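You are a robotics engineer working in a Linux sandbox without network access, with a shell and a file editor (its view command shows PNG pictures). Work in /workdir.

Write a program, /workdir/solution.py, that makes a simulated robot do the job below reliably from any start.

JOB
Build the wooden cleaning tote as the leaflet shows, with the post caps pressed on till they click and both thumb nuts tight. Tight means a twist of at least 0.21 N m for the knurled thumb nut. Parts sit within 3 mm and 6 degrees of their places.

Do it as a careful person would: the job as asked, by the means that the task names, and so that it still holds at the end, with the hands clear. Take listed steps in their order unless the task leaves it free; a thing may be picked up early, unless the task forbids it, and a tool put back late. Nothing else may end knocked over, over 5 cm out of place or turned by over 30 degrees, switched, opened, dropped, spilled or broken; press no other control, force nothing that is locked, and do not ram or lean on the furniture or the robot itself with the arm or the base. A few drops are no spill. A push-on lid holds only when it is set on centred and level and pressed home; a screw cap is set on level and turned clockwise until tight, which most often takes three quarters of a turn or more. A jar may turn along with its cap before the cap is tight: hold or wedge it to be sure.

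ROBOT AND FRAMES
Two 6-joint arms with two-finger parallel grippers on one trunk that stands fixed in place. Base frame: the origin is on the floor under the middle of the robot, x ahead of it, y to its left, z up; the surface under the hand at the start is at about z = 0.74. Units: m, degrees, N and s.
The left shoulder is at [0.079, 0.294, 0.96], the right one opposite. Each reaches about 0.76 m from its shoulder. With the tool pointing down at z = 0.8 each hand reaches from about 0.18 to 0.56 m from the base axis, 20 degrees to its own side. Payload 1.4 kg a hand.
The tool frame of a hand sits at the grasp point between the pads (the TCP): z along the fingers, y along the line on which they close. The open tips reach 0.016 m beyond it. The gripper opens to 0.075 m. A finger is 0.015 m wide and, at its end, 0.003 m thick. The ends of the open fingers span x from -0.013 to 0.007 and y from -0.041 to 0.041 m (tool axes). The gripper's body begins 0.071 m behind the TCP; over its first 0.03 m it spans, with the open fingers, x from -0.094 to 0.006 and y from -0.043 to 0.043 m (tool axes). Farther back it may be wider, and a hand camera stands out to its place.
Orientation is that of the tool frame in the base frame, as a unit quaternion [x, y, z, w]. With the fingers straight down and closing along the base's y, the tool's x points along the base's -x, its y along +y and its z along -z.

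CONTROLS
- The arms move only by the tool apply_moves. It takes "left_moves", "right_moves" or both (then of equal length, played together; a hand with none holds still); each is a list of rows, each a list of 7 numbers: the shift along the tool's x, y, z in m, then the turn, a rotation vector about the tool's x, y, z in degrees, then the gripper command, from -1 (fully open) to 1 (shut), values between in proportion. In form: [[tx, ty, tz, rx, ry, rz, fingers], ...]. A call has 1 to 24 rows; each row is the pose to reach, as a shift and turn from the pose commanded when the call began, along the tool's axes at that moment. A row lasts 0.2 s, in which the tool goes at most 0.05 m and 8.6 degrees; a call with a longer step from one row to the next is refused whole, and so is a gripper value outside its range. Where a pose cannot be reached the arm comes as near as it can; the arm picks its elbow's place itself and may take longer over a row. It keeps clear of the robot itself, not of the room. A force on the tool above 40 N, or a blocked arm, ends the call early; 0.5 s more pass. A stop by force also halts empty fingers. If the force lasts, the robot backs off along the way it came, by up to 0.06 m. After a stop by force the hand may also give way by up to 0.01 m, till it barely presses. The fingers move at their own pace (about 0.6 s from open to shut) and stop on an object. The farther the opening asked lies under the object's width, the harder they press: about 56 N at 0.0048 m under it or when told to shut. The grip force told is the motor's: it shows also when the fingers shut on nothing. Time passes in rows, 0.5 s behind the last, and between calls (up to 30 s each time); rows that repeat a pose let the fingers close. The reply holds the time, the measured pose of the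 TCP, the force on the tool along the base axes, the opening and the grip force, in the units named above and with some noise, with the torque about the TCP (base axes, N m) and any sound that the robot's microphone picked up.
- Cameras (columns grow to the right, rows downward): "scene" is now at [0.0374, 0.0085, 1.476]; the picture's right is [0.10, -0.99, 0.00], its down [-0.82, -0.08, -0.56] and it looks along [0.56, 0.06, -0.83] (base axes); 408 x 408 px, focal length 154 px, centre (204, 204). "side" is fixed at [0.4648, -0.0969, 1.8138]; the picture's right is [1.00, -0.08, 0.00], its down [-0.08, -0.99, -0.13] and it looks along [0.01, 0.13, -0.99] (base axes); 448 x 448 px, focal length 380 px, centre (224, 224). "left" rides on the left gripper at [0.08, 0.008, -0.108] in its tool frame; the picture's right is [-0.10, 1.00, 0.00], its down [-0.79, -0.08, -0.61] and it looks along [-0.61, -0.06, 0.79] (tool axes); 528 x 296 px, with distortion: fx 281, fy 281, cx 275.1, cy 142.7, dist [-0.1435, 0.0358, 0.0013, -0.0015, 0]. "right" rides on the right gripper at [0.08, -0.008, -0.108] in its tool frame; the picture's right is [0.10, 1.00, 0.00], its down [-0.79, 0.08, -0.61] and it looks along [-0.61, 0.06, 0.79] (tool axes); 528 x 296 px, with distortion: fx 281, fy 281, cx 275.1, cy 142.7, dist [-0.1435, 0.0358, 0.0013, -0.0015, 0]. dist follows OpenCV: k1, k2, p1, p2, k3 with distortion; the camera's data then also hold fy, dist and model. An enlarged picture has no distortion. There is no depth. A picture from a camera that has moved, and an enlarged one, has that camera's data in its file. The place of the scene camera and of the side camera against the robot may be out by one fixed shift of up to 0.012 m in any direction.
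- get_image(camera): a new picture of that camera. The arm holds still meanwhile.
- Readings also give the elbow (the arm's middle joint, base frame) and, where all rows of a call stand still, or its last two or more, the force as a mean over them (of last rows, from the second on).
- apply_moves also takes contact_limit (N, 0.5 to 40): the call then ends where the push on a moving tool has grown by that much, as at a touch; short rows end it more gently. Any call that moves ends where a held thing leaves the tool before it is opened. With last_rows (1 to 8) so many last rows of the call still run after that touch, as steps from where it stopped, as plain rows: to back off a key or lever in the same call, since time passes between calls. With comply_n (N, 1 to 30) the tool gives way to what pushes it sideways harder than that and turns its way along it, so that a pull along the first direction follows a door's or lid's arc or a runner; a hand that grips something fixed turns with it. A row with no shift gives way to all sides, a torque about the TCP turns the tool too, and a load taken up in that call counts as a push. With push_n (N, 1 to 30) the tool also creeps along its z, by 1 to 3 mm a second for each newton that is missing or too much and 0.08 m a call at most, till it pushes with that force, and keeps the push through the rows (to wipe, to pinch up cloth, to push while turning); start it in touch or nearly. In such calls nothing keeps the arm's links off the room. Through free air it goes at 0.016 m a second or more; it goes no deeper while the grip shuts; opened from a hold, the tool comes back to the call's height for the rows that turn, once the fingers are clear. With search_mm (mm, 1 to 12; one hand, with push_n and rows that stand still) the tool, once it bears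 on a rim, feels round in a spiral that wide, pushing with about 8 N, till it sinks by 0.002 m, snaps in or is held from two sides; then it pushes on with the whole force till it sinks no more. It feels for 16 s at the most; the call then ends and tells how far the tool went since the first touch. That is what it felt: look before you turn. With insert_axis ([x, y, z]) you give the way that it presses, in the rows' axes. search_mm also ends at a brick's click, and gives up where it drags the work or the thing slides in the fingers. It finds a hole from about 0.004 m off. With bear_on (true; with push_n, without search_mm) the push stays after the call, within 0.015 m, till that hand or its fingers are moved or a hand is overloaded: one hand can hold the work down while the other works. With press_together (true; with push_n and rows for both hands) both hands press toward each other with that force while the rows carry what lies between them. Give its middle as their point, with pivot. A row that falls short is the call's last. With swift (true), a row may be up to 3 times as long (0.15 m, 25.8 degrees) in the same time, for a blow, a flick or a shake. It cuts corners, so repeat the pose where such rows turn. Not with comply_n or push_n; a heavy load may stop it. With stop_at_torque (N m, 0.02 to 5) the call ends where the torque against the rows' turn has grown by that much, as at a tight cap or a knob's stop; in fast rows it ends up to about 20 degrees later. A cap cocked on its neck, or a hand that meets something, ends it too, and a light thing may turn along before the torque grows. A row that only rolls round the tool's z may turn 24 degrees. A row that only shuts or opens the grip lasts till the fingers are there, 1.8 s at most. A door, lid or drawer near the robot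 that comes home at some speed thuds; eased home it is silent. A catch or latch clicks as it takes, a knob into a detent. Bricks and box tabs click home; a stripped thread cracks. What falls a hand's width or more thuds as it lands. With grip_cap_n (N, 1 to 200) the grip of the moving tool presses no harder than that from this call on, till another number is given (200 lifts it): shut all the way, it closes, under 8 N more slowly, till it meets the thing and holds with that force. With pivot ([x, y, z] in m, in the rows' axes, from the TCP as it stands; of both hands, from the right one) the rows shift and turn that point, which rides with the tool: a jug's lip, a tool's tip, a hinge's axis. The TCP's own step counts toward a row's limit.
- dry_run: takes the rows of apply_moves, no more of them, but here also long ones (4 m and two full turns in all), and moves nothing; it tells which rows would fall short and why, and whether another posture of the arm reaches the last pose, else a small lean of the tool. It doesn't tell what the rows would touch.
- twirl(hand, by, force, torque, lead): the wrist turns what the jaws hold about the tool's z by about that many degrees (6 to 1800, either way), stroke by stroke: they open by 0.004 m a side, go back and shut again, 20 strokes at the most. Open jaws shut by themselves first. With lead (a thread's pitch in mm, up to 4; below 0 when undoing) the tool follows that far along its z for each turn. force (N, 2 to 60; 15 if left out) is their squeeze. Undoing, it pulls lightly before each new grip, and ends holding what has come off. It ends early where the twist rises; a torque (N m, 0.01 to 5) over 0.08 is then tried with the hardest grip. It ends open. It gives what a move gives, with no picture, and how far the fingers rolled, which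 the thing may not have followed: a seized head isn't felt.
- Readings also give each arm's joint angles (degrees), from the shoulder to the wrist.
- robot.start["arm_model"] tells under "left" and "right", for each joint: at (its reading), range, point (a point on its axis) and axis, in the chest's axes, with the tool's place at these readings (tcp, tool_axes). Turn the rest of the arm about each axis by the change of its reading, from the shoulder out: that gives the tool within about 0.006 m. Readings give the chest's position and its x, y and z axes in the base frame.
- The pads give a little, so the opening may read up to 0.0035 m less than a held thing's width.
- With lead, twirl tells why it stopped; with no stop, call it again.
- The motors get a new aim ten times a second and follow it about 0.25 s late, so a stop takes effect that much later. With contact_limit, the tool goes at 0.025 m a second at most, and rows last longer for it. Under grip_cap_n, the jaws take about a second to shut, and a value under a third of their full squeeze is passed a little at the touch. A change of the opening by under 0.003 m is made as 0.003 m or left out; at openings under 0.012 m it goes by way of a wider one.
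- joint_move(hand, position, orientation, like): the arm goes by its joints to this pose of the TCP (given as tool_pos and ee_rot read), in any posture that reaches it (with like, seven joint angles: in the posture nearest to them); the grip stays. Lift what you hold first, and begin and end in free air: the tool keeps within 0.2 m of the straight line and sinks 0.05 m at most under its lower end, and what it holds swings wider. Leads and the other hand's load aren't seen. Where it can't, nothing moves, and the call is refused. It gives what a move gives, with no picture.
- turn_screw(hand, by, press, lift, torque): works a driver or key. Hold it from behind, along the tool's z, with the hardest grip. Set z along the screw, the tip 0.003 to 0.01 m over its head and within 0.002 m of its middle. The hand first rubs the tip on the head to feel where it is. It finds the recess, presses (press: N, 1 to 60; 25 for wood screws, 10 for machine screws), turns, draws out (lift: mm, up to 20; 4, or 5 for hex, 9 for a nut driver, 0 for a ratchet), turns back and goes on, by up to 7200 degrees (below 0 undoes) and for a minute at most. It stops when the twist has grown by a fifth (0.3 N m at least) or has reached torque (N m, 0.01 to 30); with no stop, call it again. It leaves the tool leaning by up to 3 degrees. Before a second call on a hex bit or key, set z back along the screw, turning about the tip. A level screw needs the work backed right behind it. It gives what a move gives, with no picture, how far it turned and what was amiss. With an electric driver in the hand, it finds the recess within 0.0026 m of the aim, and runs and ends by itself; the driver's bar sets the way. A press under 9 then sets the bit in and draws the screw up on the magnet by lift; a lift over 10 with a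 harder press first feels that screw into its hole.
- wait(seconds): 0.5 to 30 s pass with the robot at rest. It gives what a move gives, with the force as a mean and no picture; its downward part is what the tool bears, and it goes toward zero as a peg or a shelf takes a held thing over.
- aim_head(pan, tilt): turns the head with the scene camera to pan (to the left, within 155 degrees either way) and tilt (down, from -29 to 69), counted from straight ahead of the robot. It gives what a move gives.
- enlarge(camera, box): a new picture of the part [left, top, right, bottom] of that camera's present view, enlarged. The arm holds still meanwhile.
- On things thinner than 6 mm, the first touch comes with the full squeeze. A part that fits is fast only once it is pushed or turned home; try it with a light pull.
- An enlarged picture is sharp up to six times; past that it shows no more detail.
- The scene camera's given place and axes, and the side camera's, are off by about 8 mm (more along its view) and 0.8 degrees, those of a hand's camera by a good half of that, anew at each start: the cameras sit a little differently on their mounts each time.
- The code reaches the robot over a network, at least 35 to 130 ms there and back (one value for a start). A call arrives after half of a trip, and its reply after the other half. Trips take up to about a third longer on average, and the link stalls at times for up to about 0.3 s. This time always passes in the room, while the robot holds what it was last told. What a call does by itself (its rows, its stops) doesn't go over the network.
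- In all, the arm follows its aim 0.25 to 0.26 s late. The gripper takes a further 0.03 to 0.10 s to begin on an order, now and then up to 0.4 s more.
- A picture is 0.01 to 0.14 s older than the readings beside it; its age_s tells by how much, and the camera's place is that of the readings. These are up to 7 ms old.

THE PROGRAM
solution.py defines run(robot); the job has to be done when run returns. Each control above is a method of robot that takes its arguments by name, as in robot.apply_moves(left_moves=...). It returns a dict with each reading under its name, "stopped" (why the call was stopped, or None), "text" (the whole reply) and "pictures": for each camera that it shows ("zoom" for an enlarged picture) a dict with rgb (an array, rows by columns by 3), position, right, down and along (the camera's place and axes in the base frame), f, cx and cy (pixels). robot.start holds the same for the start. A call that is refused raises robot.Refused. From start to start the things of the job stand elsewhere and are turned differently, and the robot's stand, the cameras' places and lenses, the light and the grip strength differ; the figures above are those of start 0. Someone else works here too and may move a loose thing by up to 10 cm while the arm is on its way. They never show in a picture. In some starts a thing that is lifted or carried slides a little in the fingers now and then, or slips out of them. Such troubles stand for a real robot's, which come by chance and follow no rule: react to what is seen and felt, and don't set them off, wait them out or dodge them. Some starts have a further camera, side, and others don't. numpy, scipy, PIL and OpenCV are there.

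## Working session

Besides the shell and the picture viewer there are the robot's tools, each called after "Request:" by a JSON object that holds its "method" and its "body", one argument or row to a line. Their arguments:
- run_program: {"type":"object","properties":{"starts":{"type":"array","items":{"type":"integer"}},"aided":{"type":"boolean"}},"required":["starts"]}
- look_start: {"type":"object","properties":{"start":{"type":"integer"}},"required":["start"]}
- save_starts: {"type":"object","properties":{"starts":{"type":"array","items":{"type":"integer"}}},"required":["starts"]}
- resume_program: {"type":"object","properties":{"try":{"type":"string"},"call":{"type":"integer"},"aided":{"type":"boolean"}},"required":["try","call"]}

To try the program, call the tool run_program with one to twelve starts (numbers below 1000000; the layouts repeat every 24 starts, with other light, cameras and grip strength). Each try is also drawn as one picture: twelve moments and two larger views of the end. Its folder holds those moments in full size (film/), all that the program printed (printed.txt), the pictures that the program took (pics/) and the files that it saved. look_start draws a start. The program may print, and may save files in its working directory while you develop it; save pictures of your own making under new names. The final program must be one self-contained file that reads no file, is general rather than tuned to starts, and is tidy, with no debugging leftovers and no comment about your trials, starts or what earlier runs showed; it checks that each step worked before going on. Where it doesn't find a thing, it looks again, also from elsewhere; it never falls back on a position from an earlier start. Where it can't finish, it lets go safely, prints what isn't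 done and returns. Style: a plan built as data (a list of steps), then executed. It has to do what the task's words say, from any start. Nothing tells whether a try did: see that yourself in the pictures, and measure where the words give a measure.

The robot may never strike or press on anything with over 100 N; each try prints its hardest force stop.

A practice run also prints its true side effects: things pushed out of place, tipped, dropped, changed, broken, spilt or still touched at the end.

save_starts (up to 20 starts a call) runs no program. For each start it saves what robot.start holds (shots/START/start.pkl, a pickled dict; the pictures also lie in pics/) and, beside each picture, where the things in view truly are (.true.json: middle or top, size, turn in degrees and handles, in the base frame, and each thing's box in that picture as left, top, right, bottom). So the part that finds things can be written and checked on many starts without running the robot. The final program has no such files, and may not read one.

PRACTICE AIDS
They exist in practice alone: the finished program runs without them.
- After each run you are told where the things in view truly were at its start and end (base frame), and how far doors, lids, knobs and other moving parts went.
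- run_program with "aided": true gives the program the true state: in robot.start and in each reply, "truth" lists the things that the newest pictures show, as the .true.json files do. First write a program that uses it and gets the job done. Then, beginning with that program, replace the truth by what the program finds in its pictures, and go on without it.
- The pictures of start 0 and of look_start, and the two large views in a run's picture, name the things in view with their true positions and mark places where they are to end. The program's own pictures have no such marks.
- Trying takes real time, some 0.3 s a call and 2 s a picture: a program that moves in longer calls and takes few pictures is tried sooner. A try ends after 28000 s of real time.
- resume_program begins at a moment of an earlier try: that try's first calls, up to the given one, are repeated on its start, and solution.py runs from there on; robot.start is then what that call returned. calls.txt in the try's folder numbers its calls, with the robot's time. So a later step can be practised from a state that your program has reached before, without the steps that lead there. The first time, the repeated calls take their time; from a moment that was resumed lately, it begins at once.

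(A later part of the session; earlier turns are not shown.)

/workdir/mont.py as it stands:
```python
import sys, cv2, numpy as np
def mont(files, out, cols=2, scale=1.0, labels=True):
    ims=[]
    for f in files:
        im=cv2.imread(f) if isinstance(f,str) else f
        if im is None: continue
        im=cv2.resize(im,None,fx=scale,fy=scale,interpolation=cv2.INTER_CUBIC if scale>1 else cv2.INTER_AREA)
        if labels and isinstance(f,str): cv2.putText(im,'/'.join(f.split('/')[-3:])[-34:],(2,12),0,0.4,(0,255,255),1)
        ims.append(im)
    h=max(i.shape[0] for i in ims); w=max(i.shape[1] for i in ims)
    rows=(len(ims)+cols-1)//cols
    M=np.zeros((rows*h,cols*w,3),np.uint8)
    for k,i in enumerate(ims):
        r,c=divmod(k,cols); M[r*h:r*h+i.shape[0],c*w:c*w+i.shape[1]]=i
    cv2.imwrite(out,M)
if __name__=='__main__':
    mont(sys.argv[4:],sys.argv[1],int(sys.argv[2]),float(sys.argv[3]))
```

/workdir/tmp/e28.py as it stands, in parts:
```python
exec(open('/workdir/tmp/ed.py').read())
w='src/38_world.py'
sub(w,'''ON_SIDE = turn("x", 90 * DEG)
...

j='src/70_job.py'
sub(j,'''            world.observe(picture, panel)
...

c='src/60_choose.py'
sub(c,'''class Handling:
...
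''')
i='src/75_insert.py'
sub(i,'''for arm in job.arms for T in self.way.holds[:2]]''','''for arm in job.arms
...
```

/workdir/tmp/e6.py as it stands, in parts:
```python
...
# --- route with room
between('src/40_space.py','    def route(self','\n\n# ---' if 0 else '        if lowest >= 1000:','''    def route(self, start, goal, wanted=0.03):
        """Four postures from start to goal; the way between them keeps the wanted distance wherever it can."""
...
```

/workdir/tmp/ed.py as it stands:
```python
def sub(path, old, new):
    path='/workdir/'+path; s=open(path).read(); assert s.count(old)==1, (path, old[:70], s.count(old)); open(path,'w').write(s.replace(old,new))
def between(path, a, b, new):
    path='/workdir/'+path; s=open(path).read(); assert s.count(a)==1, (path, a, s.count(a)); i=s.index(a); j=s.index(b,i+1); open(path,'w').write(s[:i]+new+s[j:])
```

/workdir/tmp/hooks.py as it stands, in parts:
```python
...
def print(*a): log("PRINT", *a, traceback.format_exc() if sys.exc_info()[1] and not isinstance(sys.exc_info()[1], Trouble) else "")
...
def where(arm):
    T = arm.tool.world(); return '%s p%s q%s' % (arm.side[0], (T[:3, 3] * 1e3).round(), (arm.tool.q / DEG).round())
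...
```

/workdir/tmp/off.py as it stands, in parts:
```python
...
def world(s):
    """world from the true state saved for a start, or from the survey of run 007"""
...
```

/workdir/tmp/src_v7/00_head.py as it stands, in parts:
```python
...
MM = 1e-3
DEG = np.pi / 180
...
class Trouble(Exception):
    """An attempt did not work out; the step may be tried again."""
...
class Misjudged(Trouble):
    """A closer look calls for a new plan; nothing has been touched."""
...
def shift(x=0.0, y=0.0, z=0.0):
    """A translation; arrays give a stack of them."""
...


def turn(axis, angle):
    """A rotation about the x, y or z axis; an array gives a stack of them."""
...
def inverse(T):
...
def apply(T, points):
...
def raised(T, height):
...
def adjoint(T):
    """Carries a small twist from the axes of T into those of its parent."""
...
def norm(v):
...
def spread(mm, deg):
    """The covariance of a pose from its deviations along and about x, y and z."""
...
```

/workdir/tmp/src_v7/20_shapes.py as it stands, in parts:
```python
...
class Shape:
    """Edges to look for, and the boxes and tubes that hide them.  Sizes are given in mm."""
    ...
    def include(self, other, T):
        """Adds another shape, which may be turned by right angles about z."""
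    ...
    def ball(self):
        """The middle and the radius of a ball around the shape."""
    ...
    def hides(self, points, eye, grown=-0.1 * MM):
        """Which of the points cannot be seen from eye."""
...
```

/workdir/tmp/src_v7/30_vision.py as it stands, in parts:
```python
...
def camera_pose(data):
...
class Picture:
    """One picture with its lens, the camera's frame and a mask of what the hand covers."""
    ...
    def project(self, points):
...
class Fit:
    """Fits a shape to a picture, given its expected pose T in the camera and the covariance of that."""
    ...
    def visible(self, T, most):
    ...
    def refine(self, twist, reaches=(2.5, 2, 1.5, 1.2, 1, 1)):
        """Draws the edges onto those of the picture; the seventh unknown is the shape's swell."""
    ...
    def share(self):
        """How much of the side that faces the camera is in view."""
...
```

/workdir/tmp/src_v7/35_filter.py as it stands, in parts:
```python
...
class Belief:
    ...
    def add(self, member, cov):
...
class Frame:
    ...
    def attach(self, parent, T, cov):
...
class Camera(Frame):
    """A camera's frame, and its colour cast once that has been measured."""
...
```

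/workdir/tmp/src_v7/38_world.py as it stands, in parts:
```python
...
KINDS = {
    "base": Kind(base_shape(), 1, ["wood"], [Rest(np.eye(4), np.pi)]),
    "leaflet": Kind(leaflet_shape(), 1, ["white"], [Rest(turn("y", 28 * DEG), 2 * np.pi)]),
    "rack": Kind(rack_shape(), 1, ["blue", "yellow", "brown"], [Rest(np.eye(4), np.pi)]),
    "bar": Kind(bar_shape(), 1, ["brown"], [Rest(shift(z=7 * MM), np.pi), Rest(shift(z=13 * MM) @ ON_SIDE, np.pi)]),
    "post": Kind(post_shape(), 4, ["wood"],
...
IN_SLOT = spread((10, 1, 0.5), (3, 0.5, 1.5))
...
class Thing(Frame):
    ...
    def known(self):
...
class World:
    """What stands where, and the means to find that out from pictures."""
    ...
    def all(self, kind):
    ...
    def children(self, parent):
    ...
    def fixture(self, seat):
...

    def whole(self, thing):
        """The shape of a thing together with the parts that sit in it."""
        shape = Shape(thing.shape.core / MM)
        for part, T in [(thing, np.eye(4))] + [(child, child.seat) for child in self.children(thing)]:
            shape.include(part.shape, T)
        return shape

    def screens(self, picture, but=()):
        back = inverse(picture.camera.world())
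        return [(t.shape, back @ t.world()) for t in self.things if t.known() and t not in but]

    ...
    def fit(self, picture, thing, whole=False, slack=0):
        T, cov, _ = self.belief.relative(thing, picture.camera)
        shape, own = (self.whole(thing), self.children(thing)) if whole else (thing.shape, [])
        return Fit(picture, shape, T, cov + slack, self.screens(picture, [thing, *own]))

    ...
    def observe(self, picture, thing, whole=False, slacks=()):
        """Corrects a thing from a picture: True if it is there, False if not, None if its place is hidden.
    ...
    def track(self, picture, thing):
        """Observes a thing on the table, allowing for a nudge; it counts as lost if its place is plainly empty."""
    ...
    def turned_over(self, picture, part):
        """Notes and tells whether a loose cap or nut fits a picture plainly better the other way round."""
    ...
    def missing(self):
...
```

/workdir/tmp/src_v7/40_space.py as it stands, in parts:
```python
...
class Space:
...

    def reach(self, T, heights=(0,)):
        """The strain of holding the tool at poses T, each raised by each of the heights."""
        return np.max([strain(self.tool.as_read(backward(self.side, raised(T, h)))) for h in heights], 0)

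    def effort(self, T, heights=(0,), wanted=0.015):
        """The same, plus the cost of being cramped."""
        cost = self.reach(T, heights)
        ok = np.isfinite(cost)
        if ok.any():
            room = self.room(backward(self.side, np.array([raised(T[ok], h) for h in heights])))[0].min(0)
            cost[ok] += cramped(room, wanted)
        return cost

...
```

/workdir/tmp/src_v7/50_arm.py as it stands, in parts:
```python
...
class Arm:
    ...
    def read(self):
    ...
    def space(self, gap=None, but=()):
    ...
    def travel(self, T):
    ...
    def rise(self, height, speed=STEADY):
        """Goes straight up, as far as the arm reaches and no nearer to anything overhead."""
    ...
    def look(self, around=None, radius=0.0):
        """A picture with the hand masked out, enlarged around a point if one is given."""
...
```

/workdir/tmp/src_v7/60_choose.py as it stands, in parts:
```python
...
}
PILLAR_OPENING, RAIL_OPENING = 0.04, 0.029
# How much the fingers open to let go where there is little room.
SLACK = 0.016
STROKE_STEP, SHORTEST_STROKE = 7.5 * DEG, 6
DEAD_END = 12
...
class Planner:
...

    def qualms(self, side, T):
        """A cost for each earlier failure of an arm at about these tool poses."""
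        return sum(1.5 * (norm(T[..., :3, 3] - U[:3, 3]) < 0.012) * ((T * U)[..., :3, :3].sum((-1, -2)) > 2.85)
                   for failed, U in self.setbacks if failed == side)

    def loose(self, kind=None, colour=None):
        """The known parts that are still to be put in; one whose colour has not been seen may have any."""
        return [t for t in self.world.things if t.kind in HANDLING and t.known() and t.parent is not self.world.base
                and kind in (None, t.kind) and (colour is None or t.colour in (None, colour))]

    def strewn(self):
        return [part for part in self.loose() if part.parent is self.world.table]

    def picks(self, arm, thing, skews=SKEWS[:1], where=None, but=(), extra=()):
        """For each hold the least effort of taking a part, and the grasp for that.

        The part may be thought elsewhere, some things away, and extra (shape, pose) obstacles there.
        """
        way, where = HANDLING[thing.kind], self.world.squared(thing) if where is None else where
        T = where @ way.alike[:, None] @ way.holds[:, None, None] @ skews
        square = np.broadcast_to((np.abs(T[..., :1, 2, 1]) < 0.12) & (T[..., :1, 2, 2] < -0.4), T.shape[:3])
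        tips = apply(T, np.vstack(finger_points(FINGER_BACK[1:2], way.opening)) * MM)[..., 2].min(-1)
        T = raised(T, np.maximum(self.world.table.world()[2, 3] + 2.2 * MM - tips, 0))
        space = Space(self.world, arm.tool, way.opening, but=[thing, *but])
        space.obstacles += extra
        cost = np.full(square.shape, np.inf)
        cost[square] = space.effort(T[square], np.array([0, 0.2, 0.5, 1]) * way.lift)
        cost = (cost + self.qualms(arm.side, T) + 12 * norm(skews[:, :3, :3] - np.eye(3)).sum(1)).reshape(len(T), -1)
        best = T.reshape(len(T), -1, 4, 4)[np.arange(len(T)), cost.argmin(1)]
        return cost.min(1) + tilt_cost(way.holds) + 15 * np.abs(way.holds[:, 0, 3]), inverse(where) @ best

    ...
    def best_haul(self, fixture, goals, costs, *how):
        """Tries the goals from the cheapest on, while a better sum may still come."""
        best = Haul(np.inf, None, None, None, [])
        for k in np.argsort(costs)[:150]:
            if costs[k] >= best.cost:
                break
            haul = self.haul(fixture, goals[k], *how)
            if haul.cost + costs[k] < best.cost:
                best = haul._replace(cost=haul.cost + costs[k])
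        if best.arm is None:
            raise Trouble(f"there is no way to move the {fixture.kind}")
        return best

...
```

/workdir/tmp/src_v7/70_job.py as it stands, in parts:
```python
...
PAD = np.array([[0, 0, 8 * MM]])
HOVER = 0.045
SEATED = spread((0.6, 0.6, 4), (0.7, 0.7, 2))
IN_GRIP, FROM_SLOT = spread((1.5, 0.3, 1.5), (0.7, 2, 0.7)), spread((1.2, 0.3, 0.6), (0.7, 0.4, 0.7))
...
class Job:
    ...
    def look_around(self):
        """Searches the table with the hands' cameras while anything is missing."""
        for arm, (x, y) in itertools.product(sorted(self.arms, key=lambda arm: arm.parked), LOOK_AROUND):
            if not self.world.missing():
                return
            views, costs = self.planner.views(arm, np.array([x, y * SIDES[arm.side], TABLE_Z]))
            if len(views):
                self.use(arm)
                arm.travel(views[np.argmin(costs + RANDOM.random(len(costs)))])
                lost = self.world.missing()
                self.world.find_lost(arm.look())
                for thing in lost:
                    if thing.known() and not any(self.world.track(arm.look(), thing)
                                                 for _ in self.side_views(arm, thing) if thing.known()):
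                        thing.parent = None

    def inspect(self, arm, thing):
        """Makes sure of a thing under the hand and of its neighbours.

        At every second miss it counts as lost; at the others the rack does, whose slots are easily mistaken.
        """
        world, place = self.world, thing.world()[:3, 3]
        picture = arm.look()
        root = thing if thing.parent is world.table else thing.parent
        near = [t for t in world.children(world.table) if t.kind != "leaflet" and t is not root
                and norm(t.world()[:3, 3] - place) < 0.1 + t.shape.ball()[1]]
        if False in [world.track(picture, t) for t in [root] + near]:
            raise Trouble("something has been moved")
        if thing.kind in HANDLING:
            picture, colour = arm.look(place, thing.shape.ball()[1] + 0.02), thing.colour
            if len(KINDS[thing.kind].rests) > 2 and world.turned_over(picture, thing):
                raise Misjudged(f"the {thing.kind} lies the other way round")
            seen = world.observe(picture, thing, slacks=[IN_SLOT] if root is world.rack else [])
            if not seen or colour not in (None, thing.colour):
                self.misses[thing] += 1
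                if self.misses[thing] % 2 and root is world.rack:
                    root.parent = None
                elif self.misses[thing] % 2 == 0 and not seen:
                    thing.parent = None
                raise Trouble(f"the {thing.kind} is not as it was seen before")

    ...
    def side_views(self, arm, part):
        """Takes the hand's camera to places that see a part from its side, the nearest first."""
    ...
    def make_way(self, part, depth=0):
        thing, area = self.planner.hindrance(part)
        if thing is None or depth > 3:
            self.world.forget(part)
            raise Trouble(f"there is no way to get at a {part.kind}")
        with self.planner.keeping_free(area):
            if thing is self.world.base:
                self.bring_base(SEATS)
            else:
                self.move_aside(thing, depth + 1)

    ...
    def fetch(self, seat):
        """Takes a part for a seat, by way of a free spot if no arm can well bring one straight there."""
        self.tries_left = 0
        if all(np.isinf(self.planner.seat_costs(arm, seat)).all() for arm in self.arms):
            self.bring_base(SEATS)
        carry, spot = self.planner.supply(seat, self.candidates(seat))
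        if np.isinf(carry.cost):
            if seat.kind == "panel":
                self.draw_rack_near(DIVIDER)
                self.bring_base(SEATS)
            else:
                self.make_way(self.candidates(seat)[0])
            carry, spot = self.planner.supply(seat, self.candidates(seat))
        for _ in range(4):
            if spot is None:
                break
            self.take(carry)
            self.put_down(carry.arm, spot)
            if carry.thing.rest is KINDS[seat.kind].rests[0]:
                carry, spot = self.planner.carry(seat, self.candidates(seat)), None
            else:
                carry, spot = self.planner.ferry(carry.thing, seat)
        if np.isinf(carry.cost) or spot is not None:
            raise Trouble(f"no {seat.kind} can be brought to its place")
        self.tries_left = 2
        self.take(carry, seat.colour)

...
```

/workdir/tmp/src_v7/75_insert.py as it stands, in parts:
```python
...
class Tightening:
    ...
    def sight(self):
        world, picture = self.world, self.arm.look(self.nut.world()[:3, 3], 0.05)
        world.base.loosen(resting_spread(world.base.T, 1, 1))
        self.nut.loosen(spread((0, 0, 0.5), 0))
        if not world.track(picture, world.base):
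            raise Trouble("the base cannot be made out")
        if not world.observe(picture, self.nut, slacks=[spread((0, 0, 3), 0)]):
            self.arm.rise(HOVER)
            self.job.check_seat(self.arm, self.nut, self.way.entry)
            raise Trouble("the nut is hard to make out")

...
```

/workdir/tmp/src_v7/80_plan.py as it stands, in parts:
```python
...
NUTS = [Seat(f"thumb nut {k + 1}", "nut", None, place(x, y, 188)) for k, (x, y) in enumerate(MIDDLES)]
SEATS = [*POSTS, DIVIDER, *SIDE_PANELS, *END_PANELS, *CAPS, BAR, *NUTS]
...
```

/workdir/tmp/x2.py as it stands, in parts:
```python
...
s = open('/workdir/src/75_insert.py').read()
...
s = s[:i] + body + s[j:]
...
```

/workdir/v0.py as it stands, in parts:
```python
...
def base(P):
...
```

```bash
cd /workdir; cat > tmp/nutfit.py <<'E'
exec(open('/workdir/tmp/off.py').read())
import json
from PIL import Image
def load(run,n):
    f=glob.glob(f'/workdir/runs/{run}/pics/{n}_*.json')[0]
    return {**json.load(open(f)),'rgb':np.array(Image.open(f[:-4]+'png').convert('RGB'))}
def tote(x,y,yaw):
    W=World(); W.base.attach(W.table,shift(x,y)@turn('z',yaw*DEG),spread(.1,.1)); W.stand.parent=None
    used=set()
    for seat in SEATS[:-2]:
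        p=[t for t in W.all(seat.kind) if id(t) not in used][0]; used.add(id(p)); p.seat=seat.T; p.attach(W.base,seat.T,SEATED)
    return W
def go(run,x,y,yaw,ns):
    W=tote(x,y,yaw); ims=[]; corr=np.eye(4)
    for k,n in enumerate(ns):
        d=load(run,n); cam=Camera(W.belief,W.floor,camera_pose(d),spread(1,1)); pic=Picture(d,cam)
        cam.cast=np.zeros(2)
        C=camera_pose(d); T=inverse(C)@corr@W.base.world()
        cov=adjoint(inverse(T))@spread(9,3.5)@adjoint(inverse(T)).T if k==0 else adjoint(inverse(T))@spread(3,1)@adjoint(inverse(T)).T
        ms=[Fit(pic,W.whole(W.base),T,cov).best() for _ in range(6 if k==0 else 2)]; m=max(ms,key=lambda m:m.evidence)
        corr=C@m.T@inverse(W.base.world())
        if not k: seat=min(NUTS,key=lambda s:norm(pic.project(apply(m.T@s.T,np.zeros(3)))-pic.size/2))
        others=[(t.shape,m.T@t.T) for t in W.children(W.base)]+[(W.base.shape,m.T)]
        row=[]
        best=None
        for z in np.arange(-1,10,1.):
            f=Fit(pic,KINDS['nut'].shape,m.T@raised(seat.T,z*MM),spread((.6,.6,.5),(.7,.7,2)),others); mm=f.refine(np.zeros(6))
            row.append('%4.1f/%.2f'%((inverse(m.T@seat.T)@mm.T)[2,3]*1e3,mm.score))
            if best is None or mm.score>best[1].score: best=(f,mm)
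        print(n,'base %.2f'%m.score,' '.join(row),'e%d'%best[1].evidence)
        im=np.ascontiguousarray((255*(np.clip(pic.rgb[:,:,::-1],0,255)/255.)**.6).astype(np.uint8)); im=cv2.resize(im,None,fx=3,fy=3,interpolation=cv2.INTER_CUBIC)
        for u in ((pic.project(apply(best[1].T,best[0].visible(best[1].T,1200)[0]))+.5)*3).astype(int): im[u[1],u[0]]=(0,255,0)
        c=((pic.project(best[1].T[:3,3])+.5)*3).astype(int); ims.append(im[max(0,c[1]-190):c[1]+190,c[0]-190:c[0]+190])
    from mont import mont
    mont(ims,'/workdir/tmp/m.png',4,1,False)
if __name__=='__main__':
    go('031_start67',.331,.032,90,[912,924,931,938,948,956,964,973,982,990,998,1006,1016,1031])
    go('031_start69',.361,.083,86,[900,911,913,928,939,947,954,963,965,980,991,1000,1009,1024,1046,1061])
E
python3 tmp/nutfit.py
```

```text
912 base 0.57 -1.8/0.38 -0.1/0.23  1.2/0.28  1.9/0.28  3.1/0.30  3.6/0.30  5.1/0.33  7.1/0.84  7.4/0.85  7.6/0.85  7.8/0.84 e281
924 base 0.57 -0.8/0.20 -0.1/0.21  0.7/0.22  2.0/0.21  3.3/0.22  4.0/0.22  7.5/0.63  8.0/0.68  8.3/0.72  8.6/0.74  8.9/0.75 e235
931 base 0.56 -1.2/0.24 -0.2/0.22  0.8/0.22  1.8/0.23  2.9/0.24  5.4/0.42  7.4/0.68  7.9/0.74  8.3/0.77  8.5/0.79  8.7/0.80 e260
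938 base 0.54 -0.9/0.23 -0.2/0.22  0.8/0.22  2.3/0.23  3.0/0.19  6.5/0.65  6.9/0.70  7.3/0.74  7.5/0.75  7.7/0.77  8.8/0.20 e239
948 base 0.56 -0.9/0.26 -0.2/0.24  1.4/0.20  2.1/0.23  5.1/0.57  6.5/0.73  6.9/0.77  7.1/0.79  7.3/0.81  7.5/0.82  9.1/0.18 e269
956 base 0.57 -1.1/0.24 -0.2/0.22  0.9/0.20  1.7/0.21  4.1/0.35  6.5/0.68  6.8/0.72  7.1/0.75  7.3/0.77  7.5/0.79  8.7/0.18 e248
964 base 0.55 -1.0/0.20  0.1/0.19  0.7/0.22  4.4/0.54  5.5/0.67  5.9/0.72  6.2/0.75  6.4/0.77  6.6/0.78  8.2/0.19  8.8/0.20 e249
973 base 0.52 -1.0/0.24 -0.3/0.23  0.9/0.23  4.6/0.68  5.0/0.73  5.2/0.77  5.5/0.78  5.7/0.79  6.7/0.19  8.1/0.16  8.8/0.15 e254
982 base 0.53 -0.4/0.23  0.1/0.24  3.7/0.68  4.2/0.74  4.5/0.77  4.7/0.79  4.9/0.80  6.0/0.21  7.1/0.22  7.8/0.21  9.2/0.17 e258
990 base 0.51 -1.3/0.28 -0.4/0.25  3.5/0.70  4.0/0.76  4.3/0.79  4.5/0.81  4.7/0.82  5.5/0.21  6.6/0.19  8.0/0.17  9.3/0.18 e267
998 base 0.52 -0.9/0.25  2.2/0.67  2.7/0.72  3.0/0.75  3.3/0.77  3.5/0.78  5.2/0.18  6.0/0.19  7.0/0.16  8.0/0.14  9.0/0.16 e246
1006 base 0.53 -1.2/0.25  2.0/0.59  3.0/0.71  3.5/0.76  3.8/0.79  4.0/0.81  4.9/0.20  5.7/0.21  7.1/0.15  8.2/0.15  9.2/0.16 e261
1016 base 0.52  0.9/0.57  1.8/0.64  2.5/0.72  2.8/0.76  3.1/0.78  4.1/0.21  5.1/0.20  6.0/0.17  7.1/0.15  8.0/0.15  9.0/0.15 e243
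1031 base 0.52  0.2/0.79  0.5/0.80  0.8/0.81  1.1/0.81  1.4/0.81  4.1/0.21  4.9/0.23  5.8/0.22  6.9/0.19  7.9/0.19  9.4/0.17 e257
900 base 0.60 -1.2/0.23 -0.3/0.22  1.1/0.23  1.8/0.24  3.0/0.22  4.0/0.22  5.1/0.22  7.6/0.76  7.9/0.78  8.2/0.79  8.5/0.80 e256
911 base 0.59 -0.9/0.23  0.3/0.27  0.8/0.28  2.4/0.29  2.9/0.29  5.6/0.78  5.8/0.79  6.0/0.79  6.2/0.79  6.3/0.78  6.5/0.77 e253
913 base 0.61 -0.9/0.26  0.2/0.27  1.3/0.29  2.1/0.29  5.1/0.83  5.5/0.84  5.8/0.85  6.1/0.86  6.4/0.86  6.7/0.85  7.1/0.85 e196
928 base 0.56 -0.8/0.23  0.3/0.27  1.3/0.29  2.0/0.28  3.3/0.31  5.0/0.81  5.3/0.81  5.6/0.82  5.9/0.81  6.2/0.80  8.9/0.25 e258
939 base 0.59 -1.2/0.25 -0.2/0.27  1.3/0.27  2.0/0.30  2.9/0.28  4.9/0.81  5.1/0.81  5.3/0.80  5.4/0.80  5.6/0.79  9.2/0.23 e260
947 base 0.58 -0.6/0.25 -0.1/0.26  1.8/0.28  2.2/0.28  4.4/0.76  4.6/0.77  4.9/0.77  5.1/0.77  5.3/0.76  8.1/0.20  9.2/0.22 e242
954 base 0.55 -1.0/0.23 -0.0/0.23  1.2/0.25  2.6/0.25  5.5/0.78  5.8/0.79  6.0/0.81  6.2/0.82  6.3/0.82  6.5/0.82  9.4/0.22 e266
963 base 0.56 -1.1/0.20 -0.3/0.27  0.9/0.29  2.2/0.14  3.7/0.82  3.9/0.82  4.1/0.82  4.3/0.82  4.5/0.80  7.7/0.22  8.7/0.22 e268
965 base 0.63 -1.1/0.31  0.2/0.29  2.9/0.83  3.2/0.84  3.6/0.84  3.9/0.85  4.3/0.85  4.7/0.85  5.1/0.84  5.5/0.82  8.8/0.24 e187
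980 base 0.58 -1.0/0.27 -0.1/0.22  3.2/0.73  3.5/0.75  3.8/0.77  4.1/0.78  4.4/0.78  4.7/0.79  6.8/0.21  8.2/0.20  8.9/0.20 e243
991 base 0.55 -1.4/0.25 -0.3/0.22  1.3/0.22  2.0/0.23  2.8/0.23  6.2/0.68  6.7/0.75  7.0/0.78  7.2/0.79  7.5/0.80  8.6/0.19 e256
1000 base 0.58 -1.1/0.23 -0.2/0.23  1.1/0.11  2.1/0.14  3.2/0.12  6.1/0.77  6.4/0.81  6.6/0.82  6.7/0.83  7.7/0.11  8.9/0.10 e274
1009 base 0.54 -0.8/0.25  0.4/0.26  2.2/0.78  2.4/0.79  2.6/0.79  2.9/0.78  3.1/0.78  5.9/0.21  7.2/0.21  8.0/0.21  9.4/0.19 e250
1024 base 0.52  1.2/0.53  1.7/0.57  2.6/0.62  3.4/0.71  3.9/0.76  4.1/0.78  4.8/0.20  6.3/0.17  7.0/0.17  8.4/0.17  9.1/0.19 e244
1046 base 0.54  0.6/0.56  2.3/0.68  2.7/0.74  2.9/0.77  3.1/0.79  3.7/0.23  4.3/0.22  6.0/0.16  7.2/0.16  8.0/0.16  8.9/0.16 e250
1061 base 0.57 -0.7/0.77 -0.4/0.78 -0.1/0.77  0.2/0.76  2.8/0.22  3.9/0.19  5.1/0.19  5.8/0.18  7.1/0.14  8.3/0.16  9.5/0.29 e239
```

View /workdir/tmp/m.png

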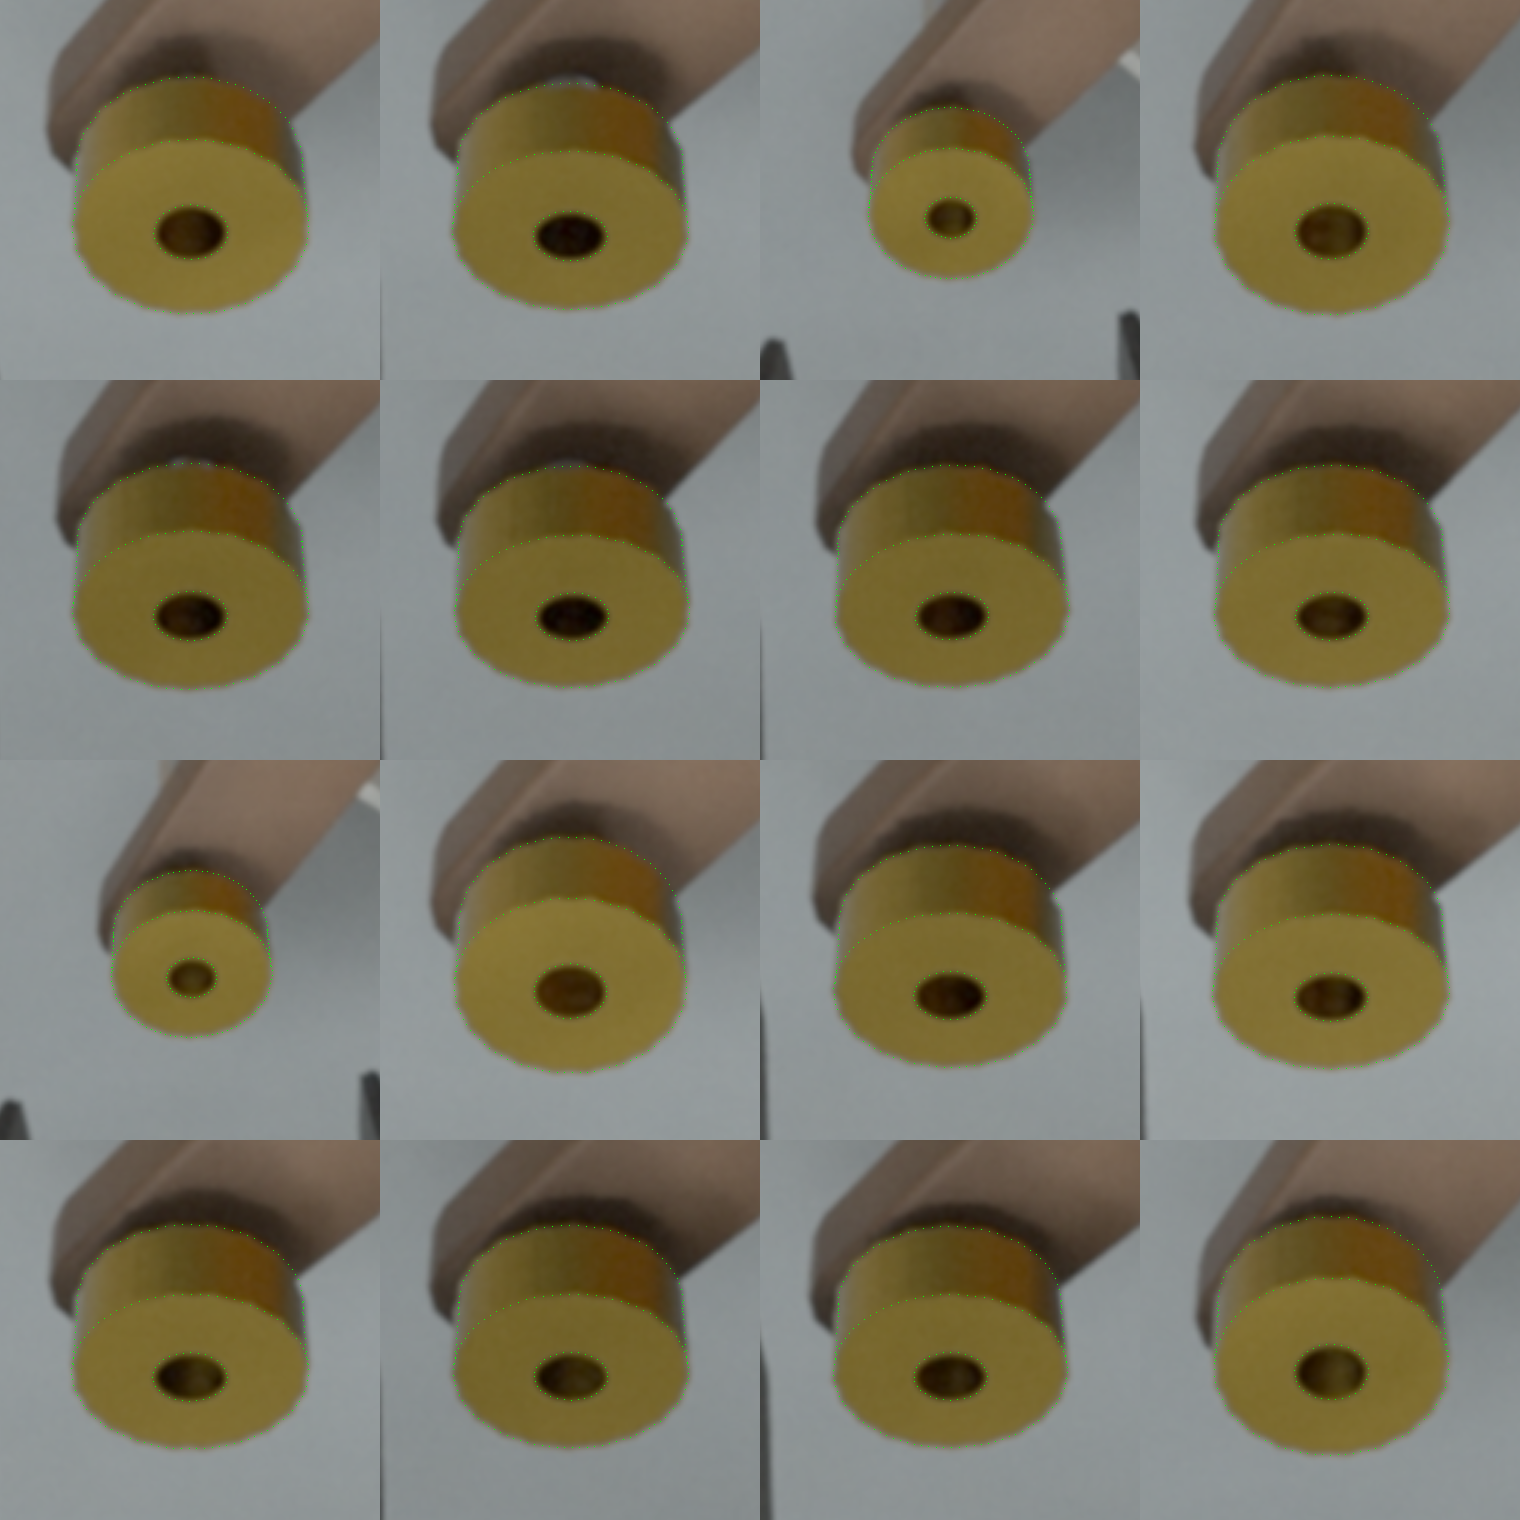

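```bash
cd /workdir; for s in 84 78; do python3 - $s <<'E'
import sys,glob,json,numpy as np
s=sys.argv[1]
fs=sorted(glob.glob(f'/workdir/runs/031_start{s}/pics/*.json'),key=lambda f:int(f.split('/')[-1].split('_')[0]))
out=[]
for k,f in enumerate(fs):
    d=json.load(open(f))
    if d['position'][2]>1.3 and k>15 and json.load(open(fs[k-1]))['position'][2]<1.3: print(s,'before survey:',' '.join(g.split('/')[-1][:-5] for g in fs[k-9:k]),'| after',' '.join(g.split('/')[-1][:-5] for g in fs[k+8:k+18]))
E
done
```

```text
84 before survey: 575_left 576_zoom 581_zoom 583_left 585_zoom 588_left 589_zoom 594_zoom 606_zoom | after 631_left 632_zoom 638_zoom 656_zoom 658_left 659_zoom 669_zoom 671_zoom 674_left 675_zoom
84 before survey: 675_zoom 679_zoom 695_right 696_zoom 701_zoom 703_zoom 705_zoom 711_zoom 716_left | after 731_left 732_zoom 737_zoom 739_zoom 741_left 742_zoom 747_zoom 773_right 774_zoom 779_zoom
78 before survey: 707_left 708_zoom 718_zoom 720_zoom 723_left 724_zoom 729_zoom 744_right 745_zoom | after 759_left 760_zoom 767_zoom 769_zoom 771_zoom 776_zoom 778_left 779_zoom 784_zoom 786_zoom
```

```bash
cd /workdir; P=runs/031_start84/pics; Q=runs/031_start78/pics; python3 mont.py tmp/m.png 3 1 $P/588_left.png $P/589_zoom.png $P/594_zoom.png $P/606_zoom.png $P/638_zoom.png $P/656_zoom.png $P/716_left.png $Q/744_right.png $Q/745_zoom.png
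```

```text
(no output)
```

View /workdir/tmp/m.png

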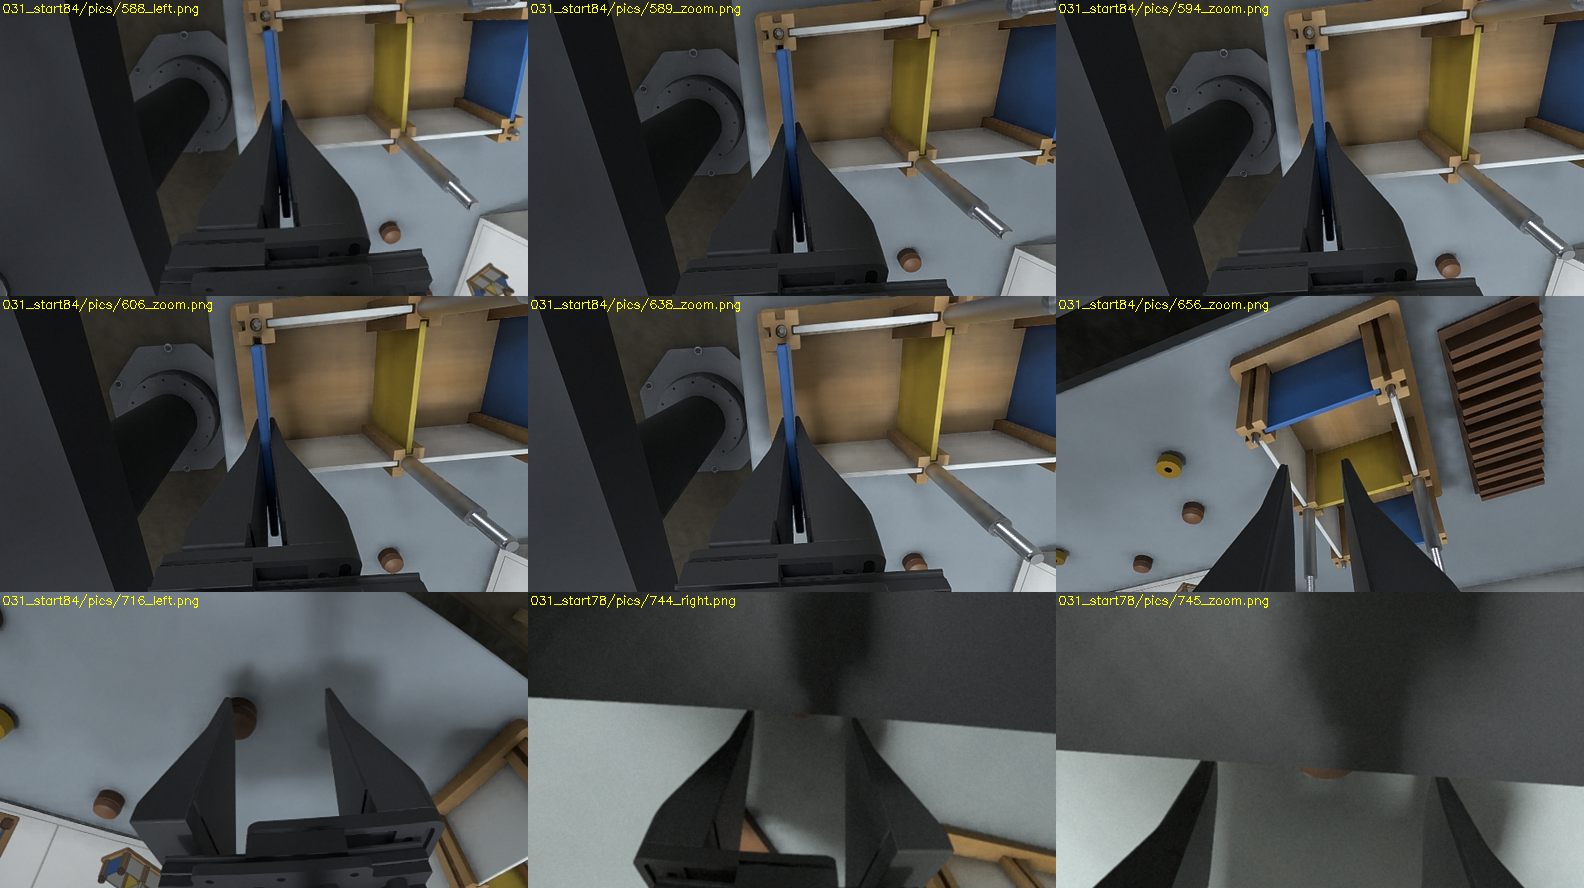

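```bash
cd /workdir; python3 - <<'E'
exec(open('/workdir/tmp/ed.py').read())
# visibility in the planner
sub('src/40_space.py','''    def reach(self, T, heights=(0,)):
''','''    def hides(self, point, eyes):
        """From which of the eyes a point cannot well be seen."""
        return np.any([shape.hides(apply(inverse(T), eyes), apply(inverse(T), point), 3 * MM)
                       for shape, T in self.obstacles
                       if norm(apply(T, shape.ball()[0]) - point) < shape.ball()[1] + 0.15], 0)

    def reach(self, T, heights=(0,)):
''')
sub('src/60_choose.py','''        cost = (cost + self.qualms(arm.side, T) + 12''','''        ok = np.isfinite(cost)
        cost[ok] += 4 * space.hides(where[:3, 3], (raised(T[ok], HOVER) @ arm.mount)[:, :3, 3])
        cost = (cost + self.qualms(arm.side, T) + 12''')
sub('src/60_choose.py','''        """For each hold the least effort of taking a part, and the grasp for that.
''','''        """For each hold the least effort of taking a part, best with the camera on it, and the grasp for that.
''')
sub('src/60_choose.py','''PILLAR_OPENING, RAIL_OPENING = 0.04, 0.029
''','''PILLAR_OPENING, RAIL_OPENING = 0.04, 0.029
# From this height over its grasp the hand looks at a thing.
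HOVER = 0.045
''')
sub('src/70_job.py','HOVER = 0.045\n','')
between('src/60_choose.py','    def qualms(self, side, T):','    def loose(self','''    def qualms(self, side, T):
        """A cost for each earlier failure of an arm at about these tool poses; the third rules them out."""
        count = sum((norm(T[..., :3, 3] - U[:3, 3]) < 0.012) & ((T * U)[..., :3, :3].sum((-1, -2)) > 2.85)
                    for failed, U in self.setbacks if failed == side)
        return np.where(count < 3, 1.5 * count, np.inf)

    def dead_end(self, message):
        """The trouble of having nothing left to try; the grasps that have failed then get another chance."""
        self.setbacks.clear()
        return Trouble(message)

''')
sub('src/60_choose.py','raise Trouble(f"there is no way to move the {fixture.kind}")','raise self.dead_end(f"there is no way to move the {fixture.kind}")')
sub('src/70_job.py','raise Trouble(f"there is no way to get at a {part.kind}")','raise self.planner.dead_end(f"there is no way to get at a {part.kind}")')
sub('src/70_job.py','raise Trouble(f"no {seat.kind} can be brought to its place")','raise self.planner.dead_end(f"no {seat.kind} can be brought to its place")')
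# looking from elsewhere
sub('src/70_job.py','''                    if thing.known() and not any(self.world.track(arm.look(), thing)
                                                 for _ in self.side_views(arm, thing) if thing.known()):
                        thing.parent = None
''','''                    if thing.known() and not self.seen_from_aside(arm, thing):
                        thing.parent = None

    def seen_from_aside(self, arm, thing):
        return any(self.world.track(arm.look(), thing) for _ in self.side_views(arm, thing) if thing.known())
''')
sub('src/70_job.py','''            if len(KINDS[thing.kind].rests) > 2 and world.turned_over(picture, thing):
                raise Misjudged(f"the {thing.kind} lies the other way round")
            seen = world.observe(picture, thing, slacks=[IN_SLOT] if root is world.rack else [])
''','''            screened = root is thing and world.fit(picture, thing).share() < 0.5
            if len(KINDS[thing.kind].rests) > 2 and not screened and world.turned_over(picture, thing):
                raise Misjudged(f"the {thing.kind} lies the other way round")
            seen = world.observe(picture, thing, slacks=[IN_SLOT] if root is world.rack else [])
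            if screened and not seen:
                hover, seen = arm.tool.world(), self.seen_from_aside(arm, thing)
                if seen:
                    arm.travel(hover)
''')
sub('src/70_job.py','''        """Makes sure of a thing under the hand and of its neighbours.
''','''        """Makes sure of a thing under the hand, from elsewhere if it is hidden here, and of its neighbours.
''')
# nuts are no part of the whole
between('src/38_world.py','    def whole(self, thing):','    def screens(self','''    def seated(self, thing):
        """The parts that sit in a thing at a known height, as a nut on its thread does not."""
        return [part for part in self.children(thing) if part.kind != "nut"]

    def whole(self, thing):
        """The shape of a thing together with the parts that sit in it."""
        shape = Shape(thing.shape.core / MM)
        for part, T in [(thing, np.eye(4))] + [(part, part.seat) for part in self.seated(thing)]:
            shape.include(part.shape, T)
        return shape

''')
sub('src/38_world.py','(self.whole(thing), self.children(thing)) if whole','(self.whole(thing), self.seated(thing)) if whole')
between('src/75_insert.py','''        if not world.track(picture, world.base):
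            raise Trouble("the base cannot be made out")''','''            self.arm.rise(HOVER)
            self.job.check_seat''','''        seen = world.observe(picture, self.nut)
        if not world.track(picture, world.base):
            raise Trouble("the base cannot be made out")
        if not (seen or world.observe(picture, self.nut, slacks=[spread((0, 0, 3), 0)])):
''')
E
cat tmp/ed.py; sed -n '/    def sight(self):/,/def approach/p' src/75_insert.py | tail -18; sed -n '/def inspect/,/def check_load/p' src/70_job.py; grep -n "whole\|children" src/*.py | cut -c1-170
```

```text
def sub(path, old, new):
    path='/workdir/'+path; s=open(path).read(); assert s.count(old)==1, (path, old[:70], s.count(old)); open(path,'w').write(s.replace(old,new))
def between(path, a, b, new):
    path='/workdir/'+path; s=open(path).read(); assert s.count(a)==1, (path, a, s.count(a)); i=s.index(a); j=s.index(b,i+1); open(path,'w').write(s[:i]+new+s[j:])
        self.fixture.loosen(resting_spread(self.fixture.T, 0.3, 0.1))
        if not world.track(picture, self.fixture):
            raise Trouble(f"the {self.fixture.kind} cannot be made out")

    def approach(self):
    def sight(self):
        world, picture = self.world, self.arm.look(self.nut.world()[:3, 3], 0.05)
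        world.base.loosen(resting_spread(world.base.T, 1, 1))
        self.nut.loosen(spread((0, 0, 0.5), 0))
        seen = world.observe(picture, self.nut)
        if not world.track(picture, world.base):
            raise Trouble("the base cannot be made out")
        if not (seen or world.observe(picture, self.nut, slacks=[spread((0, 0, 3), 0)])):
            self.arm.rise(HOVER)
            self.job.check_seat(self.arm, self.nut, self.way.entry)
            raise Trouble("the nut is hard to make out")

    def approach(self):
    def inspect(self, arm, thing):
        """Makes sure of a thing under the hand, from elsewhere if it is hidden here, and of its neighbours.

        At every second miss it counts as lost; at the others the rack does, whose slots are easily mistaken.
        """
        world, place = self.world, thing.world()[:3, 3]
        picture = arm.look()
        root = thing if thing.parent is world.table else thing.parent
        near = [t for t in world.children(world.table) if t.kind != "leaflet" and t is not root
                and norm(t.world()[:3, 3] - place) < 0.1 + t.shape.ball()[1]]
        if False in [world.track(picture, t) for t in [root] + near]:
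            raise Trouble("something has been moved")
        if thing.kind in HANDLING:
            picture, colour = arm.look(place, thing.shape.ball()[1] + 0.02), thing.colour
            screened = root is thing and world.fit(picture, thing).share() < 0.5
            if len(KINDS[thing.kind].rests) > 2 and not screened and world.turned_over(picture, thing):
                raise Misjudged(f"the {thing.kind} lies the other way round")
            seen = world.observe(picture, thing, slacks=[IN_SLOT] if root is world.rack else [])
            if screened and not seen:
                hover, seen = arm.tool.world(), self.seen_from_aside(arm, thing)
                if seen:
                    arm.travel(hover)
            if not seen or colour not in (None, thing.colour):
                self.misses[thing] += 1
                if self.misses[thing] % 2 and root is world.rack:
                    root.parent = None
                elif self.misses[thing] % 2 == 0 and not seen:
                    thing.parent = None
                raise Trouble(f"the {thing.kind} is not as it was seen before")

    def check_load(self, arm, picture=None):
src/38_world.py:83:    def children(self, parent):
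src/38_world.py:90:        return next((part for part in self.children(self.fixture(seat)) if part.seat is seat.T), None)
src/38_world.py:94:        return [part for part in self.children(thing) if part.kind != "nut"]
src/38_world.py:96:    def whole(self, thing):
src/38_world.py:128:    def fit(self, picture, thing, whole=False, slack=0):
src/38_world.py:130:        shape, own = (self.whole(thing), self.seated(thing)) if whole else (thing.shape, [])
src/38_world.py:140:            likely = bool(self.children(thing)) or (coloured and fit.room(match.T, self.base.shape) > 0)
src/38_world.py:143:    def observe(self, picture, thing, whole=False, slacks=()):
src/38_world.py:150:            fit = self.fit(picture, thing, whole, slack)
src/38_world.py:215:        colours = HUES if self.children(thing) else KINDS[thing.kind].colours
src/38_world.py:217:        return (match.score > (SURE_SCORE if doubt and not self.children(thing) else NEW_SCORE)
src/38_world.py:221:        """Searches a whole picture for a lost thing that rests on the table in a given way."""
src/38_world.py:226:        shape, screens, tried = self.whole(thing), self.screens(picture), []
src/50_arm.py:33:        return next(iter(self.world.children(self.tool)), None)
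src/60_choose.py:183:                > 0.7 + self.easiest_pick(part, but=[*parts, base, *self.world.children(base)]).cost]
src/60_choose.py:190:        tote = [base, *self.world.children(base)]
src/60_choose.py:380:        panels, start = self.world.children(rack), rack.world()
src/60_choose.py:411:        space = Space(self.world, arm.tool, way.opening, but=[base, arm.load(), *self.world.children(base)])
src/70_job.py:44:        for thing in world.children(world.table):
src/70_job.py:47:        for panel in world.children(world.rack) if world.rack.known() else ():
src/70_job.py:94:        near = [t for t in world.children(world.table) if t.kind != "leaflet" and t is not root
src/70_job.py:416:        """Backs off, checks the whole table and finds again whatever has gone missing."""
src/70_job.py:425:                for part in self.world.children(arm.tool):
```

```bash
cd /workdir; python3 - <<'E'
exec(open('/workdir/tmp/off.py').read())
for s in (85,78,64,66,67,68,69,70,71,84,86,113):
    W,arms,P=world(s); print(s,[(t.kind[0],(t.T[:2,3]*1e3).round().astype(int).tolist()) for t in W.things if t.kind in('nut','cap') and t.known()], [t.kind for t in W.missing()])
E
OMP_NUM_THREADS=1 timeout 200 python3 tmp/reh.py -v 85 2>&1 | grep -v "holds fast" | head -60 | cut -c1-200
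```

```text
85 [('n', [423, -226]), ('n', [189, 43]), ('c', [356, -191]), ('c', [295, -91]), ('c', [195, -43]), ('c', [354, -77])] []
78 [('n', [217, 199]), ('n', [345, -440]), ('c', [285, -276]), ('c', [435, -198]), ('c', [499, -393])] ['cap']
64 [('n', [488, -164]), ('n', [382, 2]), ('c', [383, -137]), ('c', [465, -340]), ('c', [530, -246]), ('c', [565, -319])] []
66 [('n', [424, -4]), ('n', [341, -149]), ('c', [308, -202]), ('c', [591, 1]), ('c', [595, -155]), ('c', [505, -45])] []
67 [('n', [350, -316]), ('n', [590, -365]), ('c', [326, -402]), ('c', [358, -60]), ('c', [475, -418]), ('c', [439, -505])] []
68 [('n', [217, -245]), ('n', [308, -212]), ('c', [221, -50]), ('c', [315, -343]), ('c', [478, -71]), ('c', [348, -467])] []
69 [('n', [378, -200]), ('n', [615, -176]), ('c', [308, -134]), ('c', [453, -208]), ('c', [552, -119]), ('c', [608, -434])] []
70 [('n', [285, 192]), ('n', [370, -194]), ('c', [282, -141]), ('c', [503, -209]), ('c', [328, -342]), ('c', [461, -314])] []
71 [('n', [295, 177]), ('n', [407, -328]), ('c', [429, -128]), ('c', [254, -223]), ('c', [456, -245]), ('c', [563, -436])] []
84 [('n', [373, -30]), ('n', [474, -307]), ('c', [380, -308]), ('c', [460, -55]), ('c', [297, -286]), ('c', [543, -203])] []
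86 [('n', [309, 122]), ('n', [542, -189]), ('c', [260, -95]), ('c', [549, -128]), ('c', [490, -73]), ('c', [468, -451])] []
113 [('n', [320, -120]), ('n', [494, -283]), ('c', [352, -307]), ('c', [446, -174]), ('c', [375, -131]), ('c', [496, -382])] []
[   0] survey the table
[   9] calibrate the arms
[  60] look for hidden parts
[  60] draw the rack within reach
[  60] set the base within reach
[  60]    best_haul base 4.3 left [323. 115.] -> [350. 120.] turn 0 blockers [] (0.0)
[  60] put in the corner post 1
[  60]    supply post 0.7 left [ 295. -147.]  (0.1)
[  77] !! put in the corner post 1: 'NoneType' object has no attribute 'camera' CRASH Traceback (most recent call last):
  File "<string>", line 2627, in attempt
  File "<string>", line 2225, in install
  File "<string>", line 2209, in fetch
  File "<string>", line 2026, in take
  File "/workdir/tmp/reh.py", line 47, in seize
    _seize(s, arm, thing, *a)
    ~~~~~~^^^^^^^^^^^^^^^^^^^
  File "<string>", line 2012, in seize
  File "<string>", line 1944, in inspect
  File "<string>", line 911, in fit
AttributeError: 'NoneType' object has no attribute 'camera'

[  88]    supply post 1.0 left [ 295. -147.]  (0.1)
[  97] !! put in the corner post 1: 'NoneType' object has no attribute 'camera' CRASH Traceback (most recent call last):
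  File "<string>", line 2627, in attempt
  File "<string>", line 2225, in install
  File "<string>", line 2209, in fetch
  File "<string>", line 2026, in take
  File "/workdir/tmp/reh.py", line 47, in seize
    _seize(s, arm, thing, *a)
    ~~~~~~^^^^^^^^^^^^^^^^^^^
  File "<string>", line 2012, in seize
  File "<string>", line 1944, in inspect
  File "<string>", line 911, in fit
AttributeError: 'NoneType' object has no attribute 'camera'

[ 107]    supply post 1.2 right [ 295. -147.] FERRY [ 290. -160.] (1.4)
[ 112] !! put in the corner post 1: 'NoneType' object has no attribute 'camera' CRASH Traceback (most recent call last):
  File "<string>", line 2627, in attempt
  File "<string>", line 2225, in install
  File "<string>", line 2200, in fetch
  File "<string>", line 2026, in take
  File "/workdir/tmp/reh.py", line 47, in seize
    _seize(s, arm, thing, *a)
    ~~~~~~^^^^^^^^^^^^^^^^^^^
  File "<string>", line 2012, in seize
  File "<string>", line 1944, in inspect
  File "<string>", line 911, in fit
AttributeError: 'NoneType' object has no attribute 'camera'

[ 120]    supply post 1.2 right [ 295. -147.] FERRY [ 290. -160.] (1.4)
[ 126] !! put in the corner post 1: 'NoneType' object has no attribute 'camera' CRASH Traceback (most recent call last):
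  File "<string>", line 2627, in attempt
  File "<string>", line 2225, in install
  File "<string>", line 2200, in fetch
  File "<string>", line 2026, in take
  File "/workdir/tmp/reh.py", line 47, in seize
    _seize(s, arm, thing, *a)
    ~~~~~~^^^^^^^^^^^^^^^^^^^
  File "<string>", line 2012, in seize
  File "<string>", line 1944, in inspect
```

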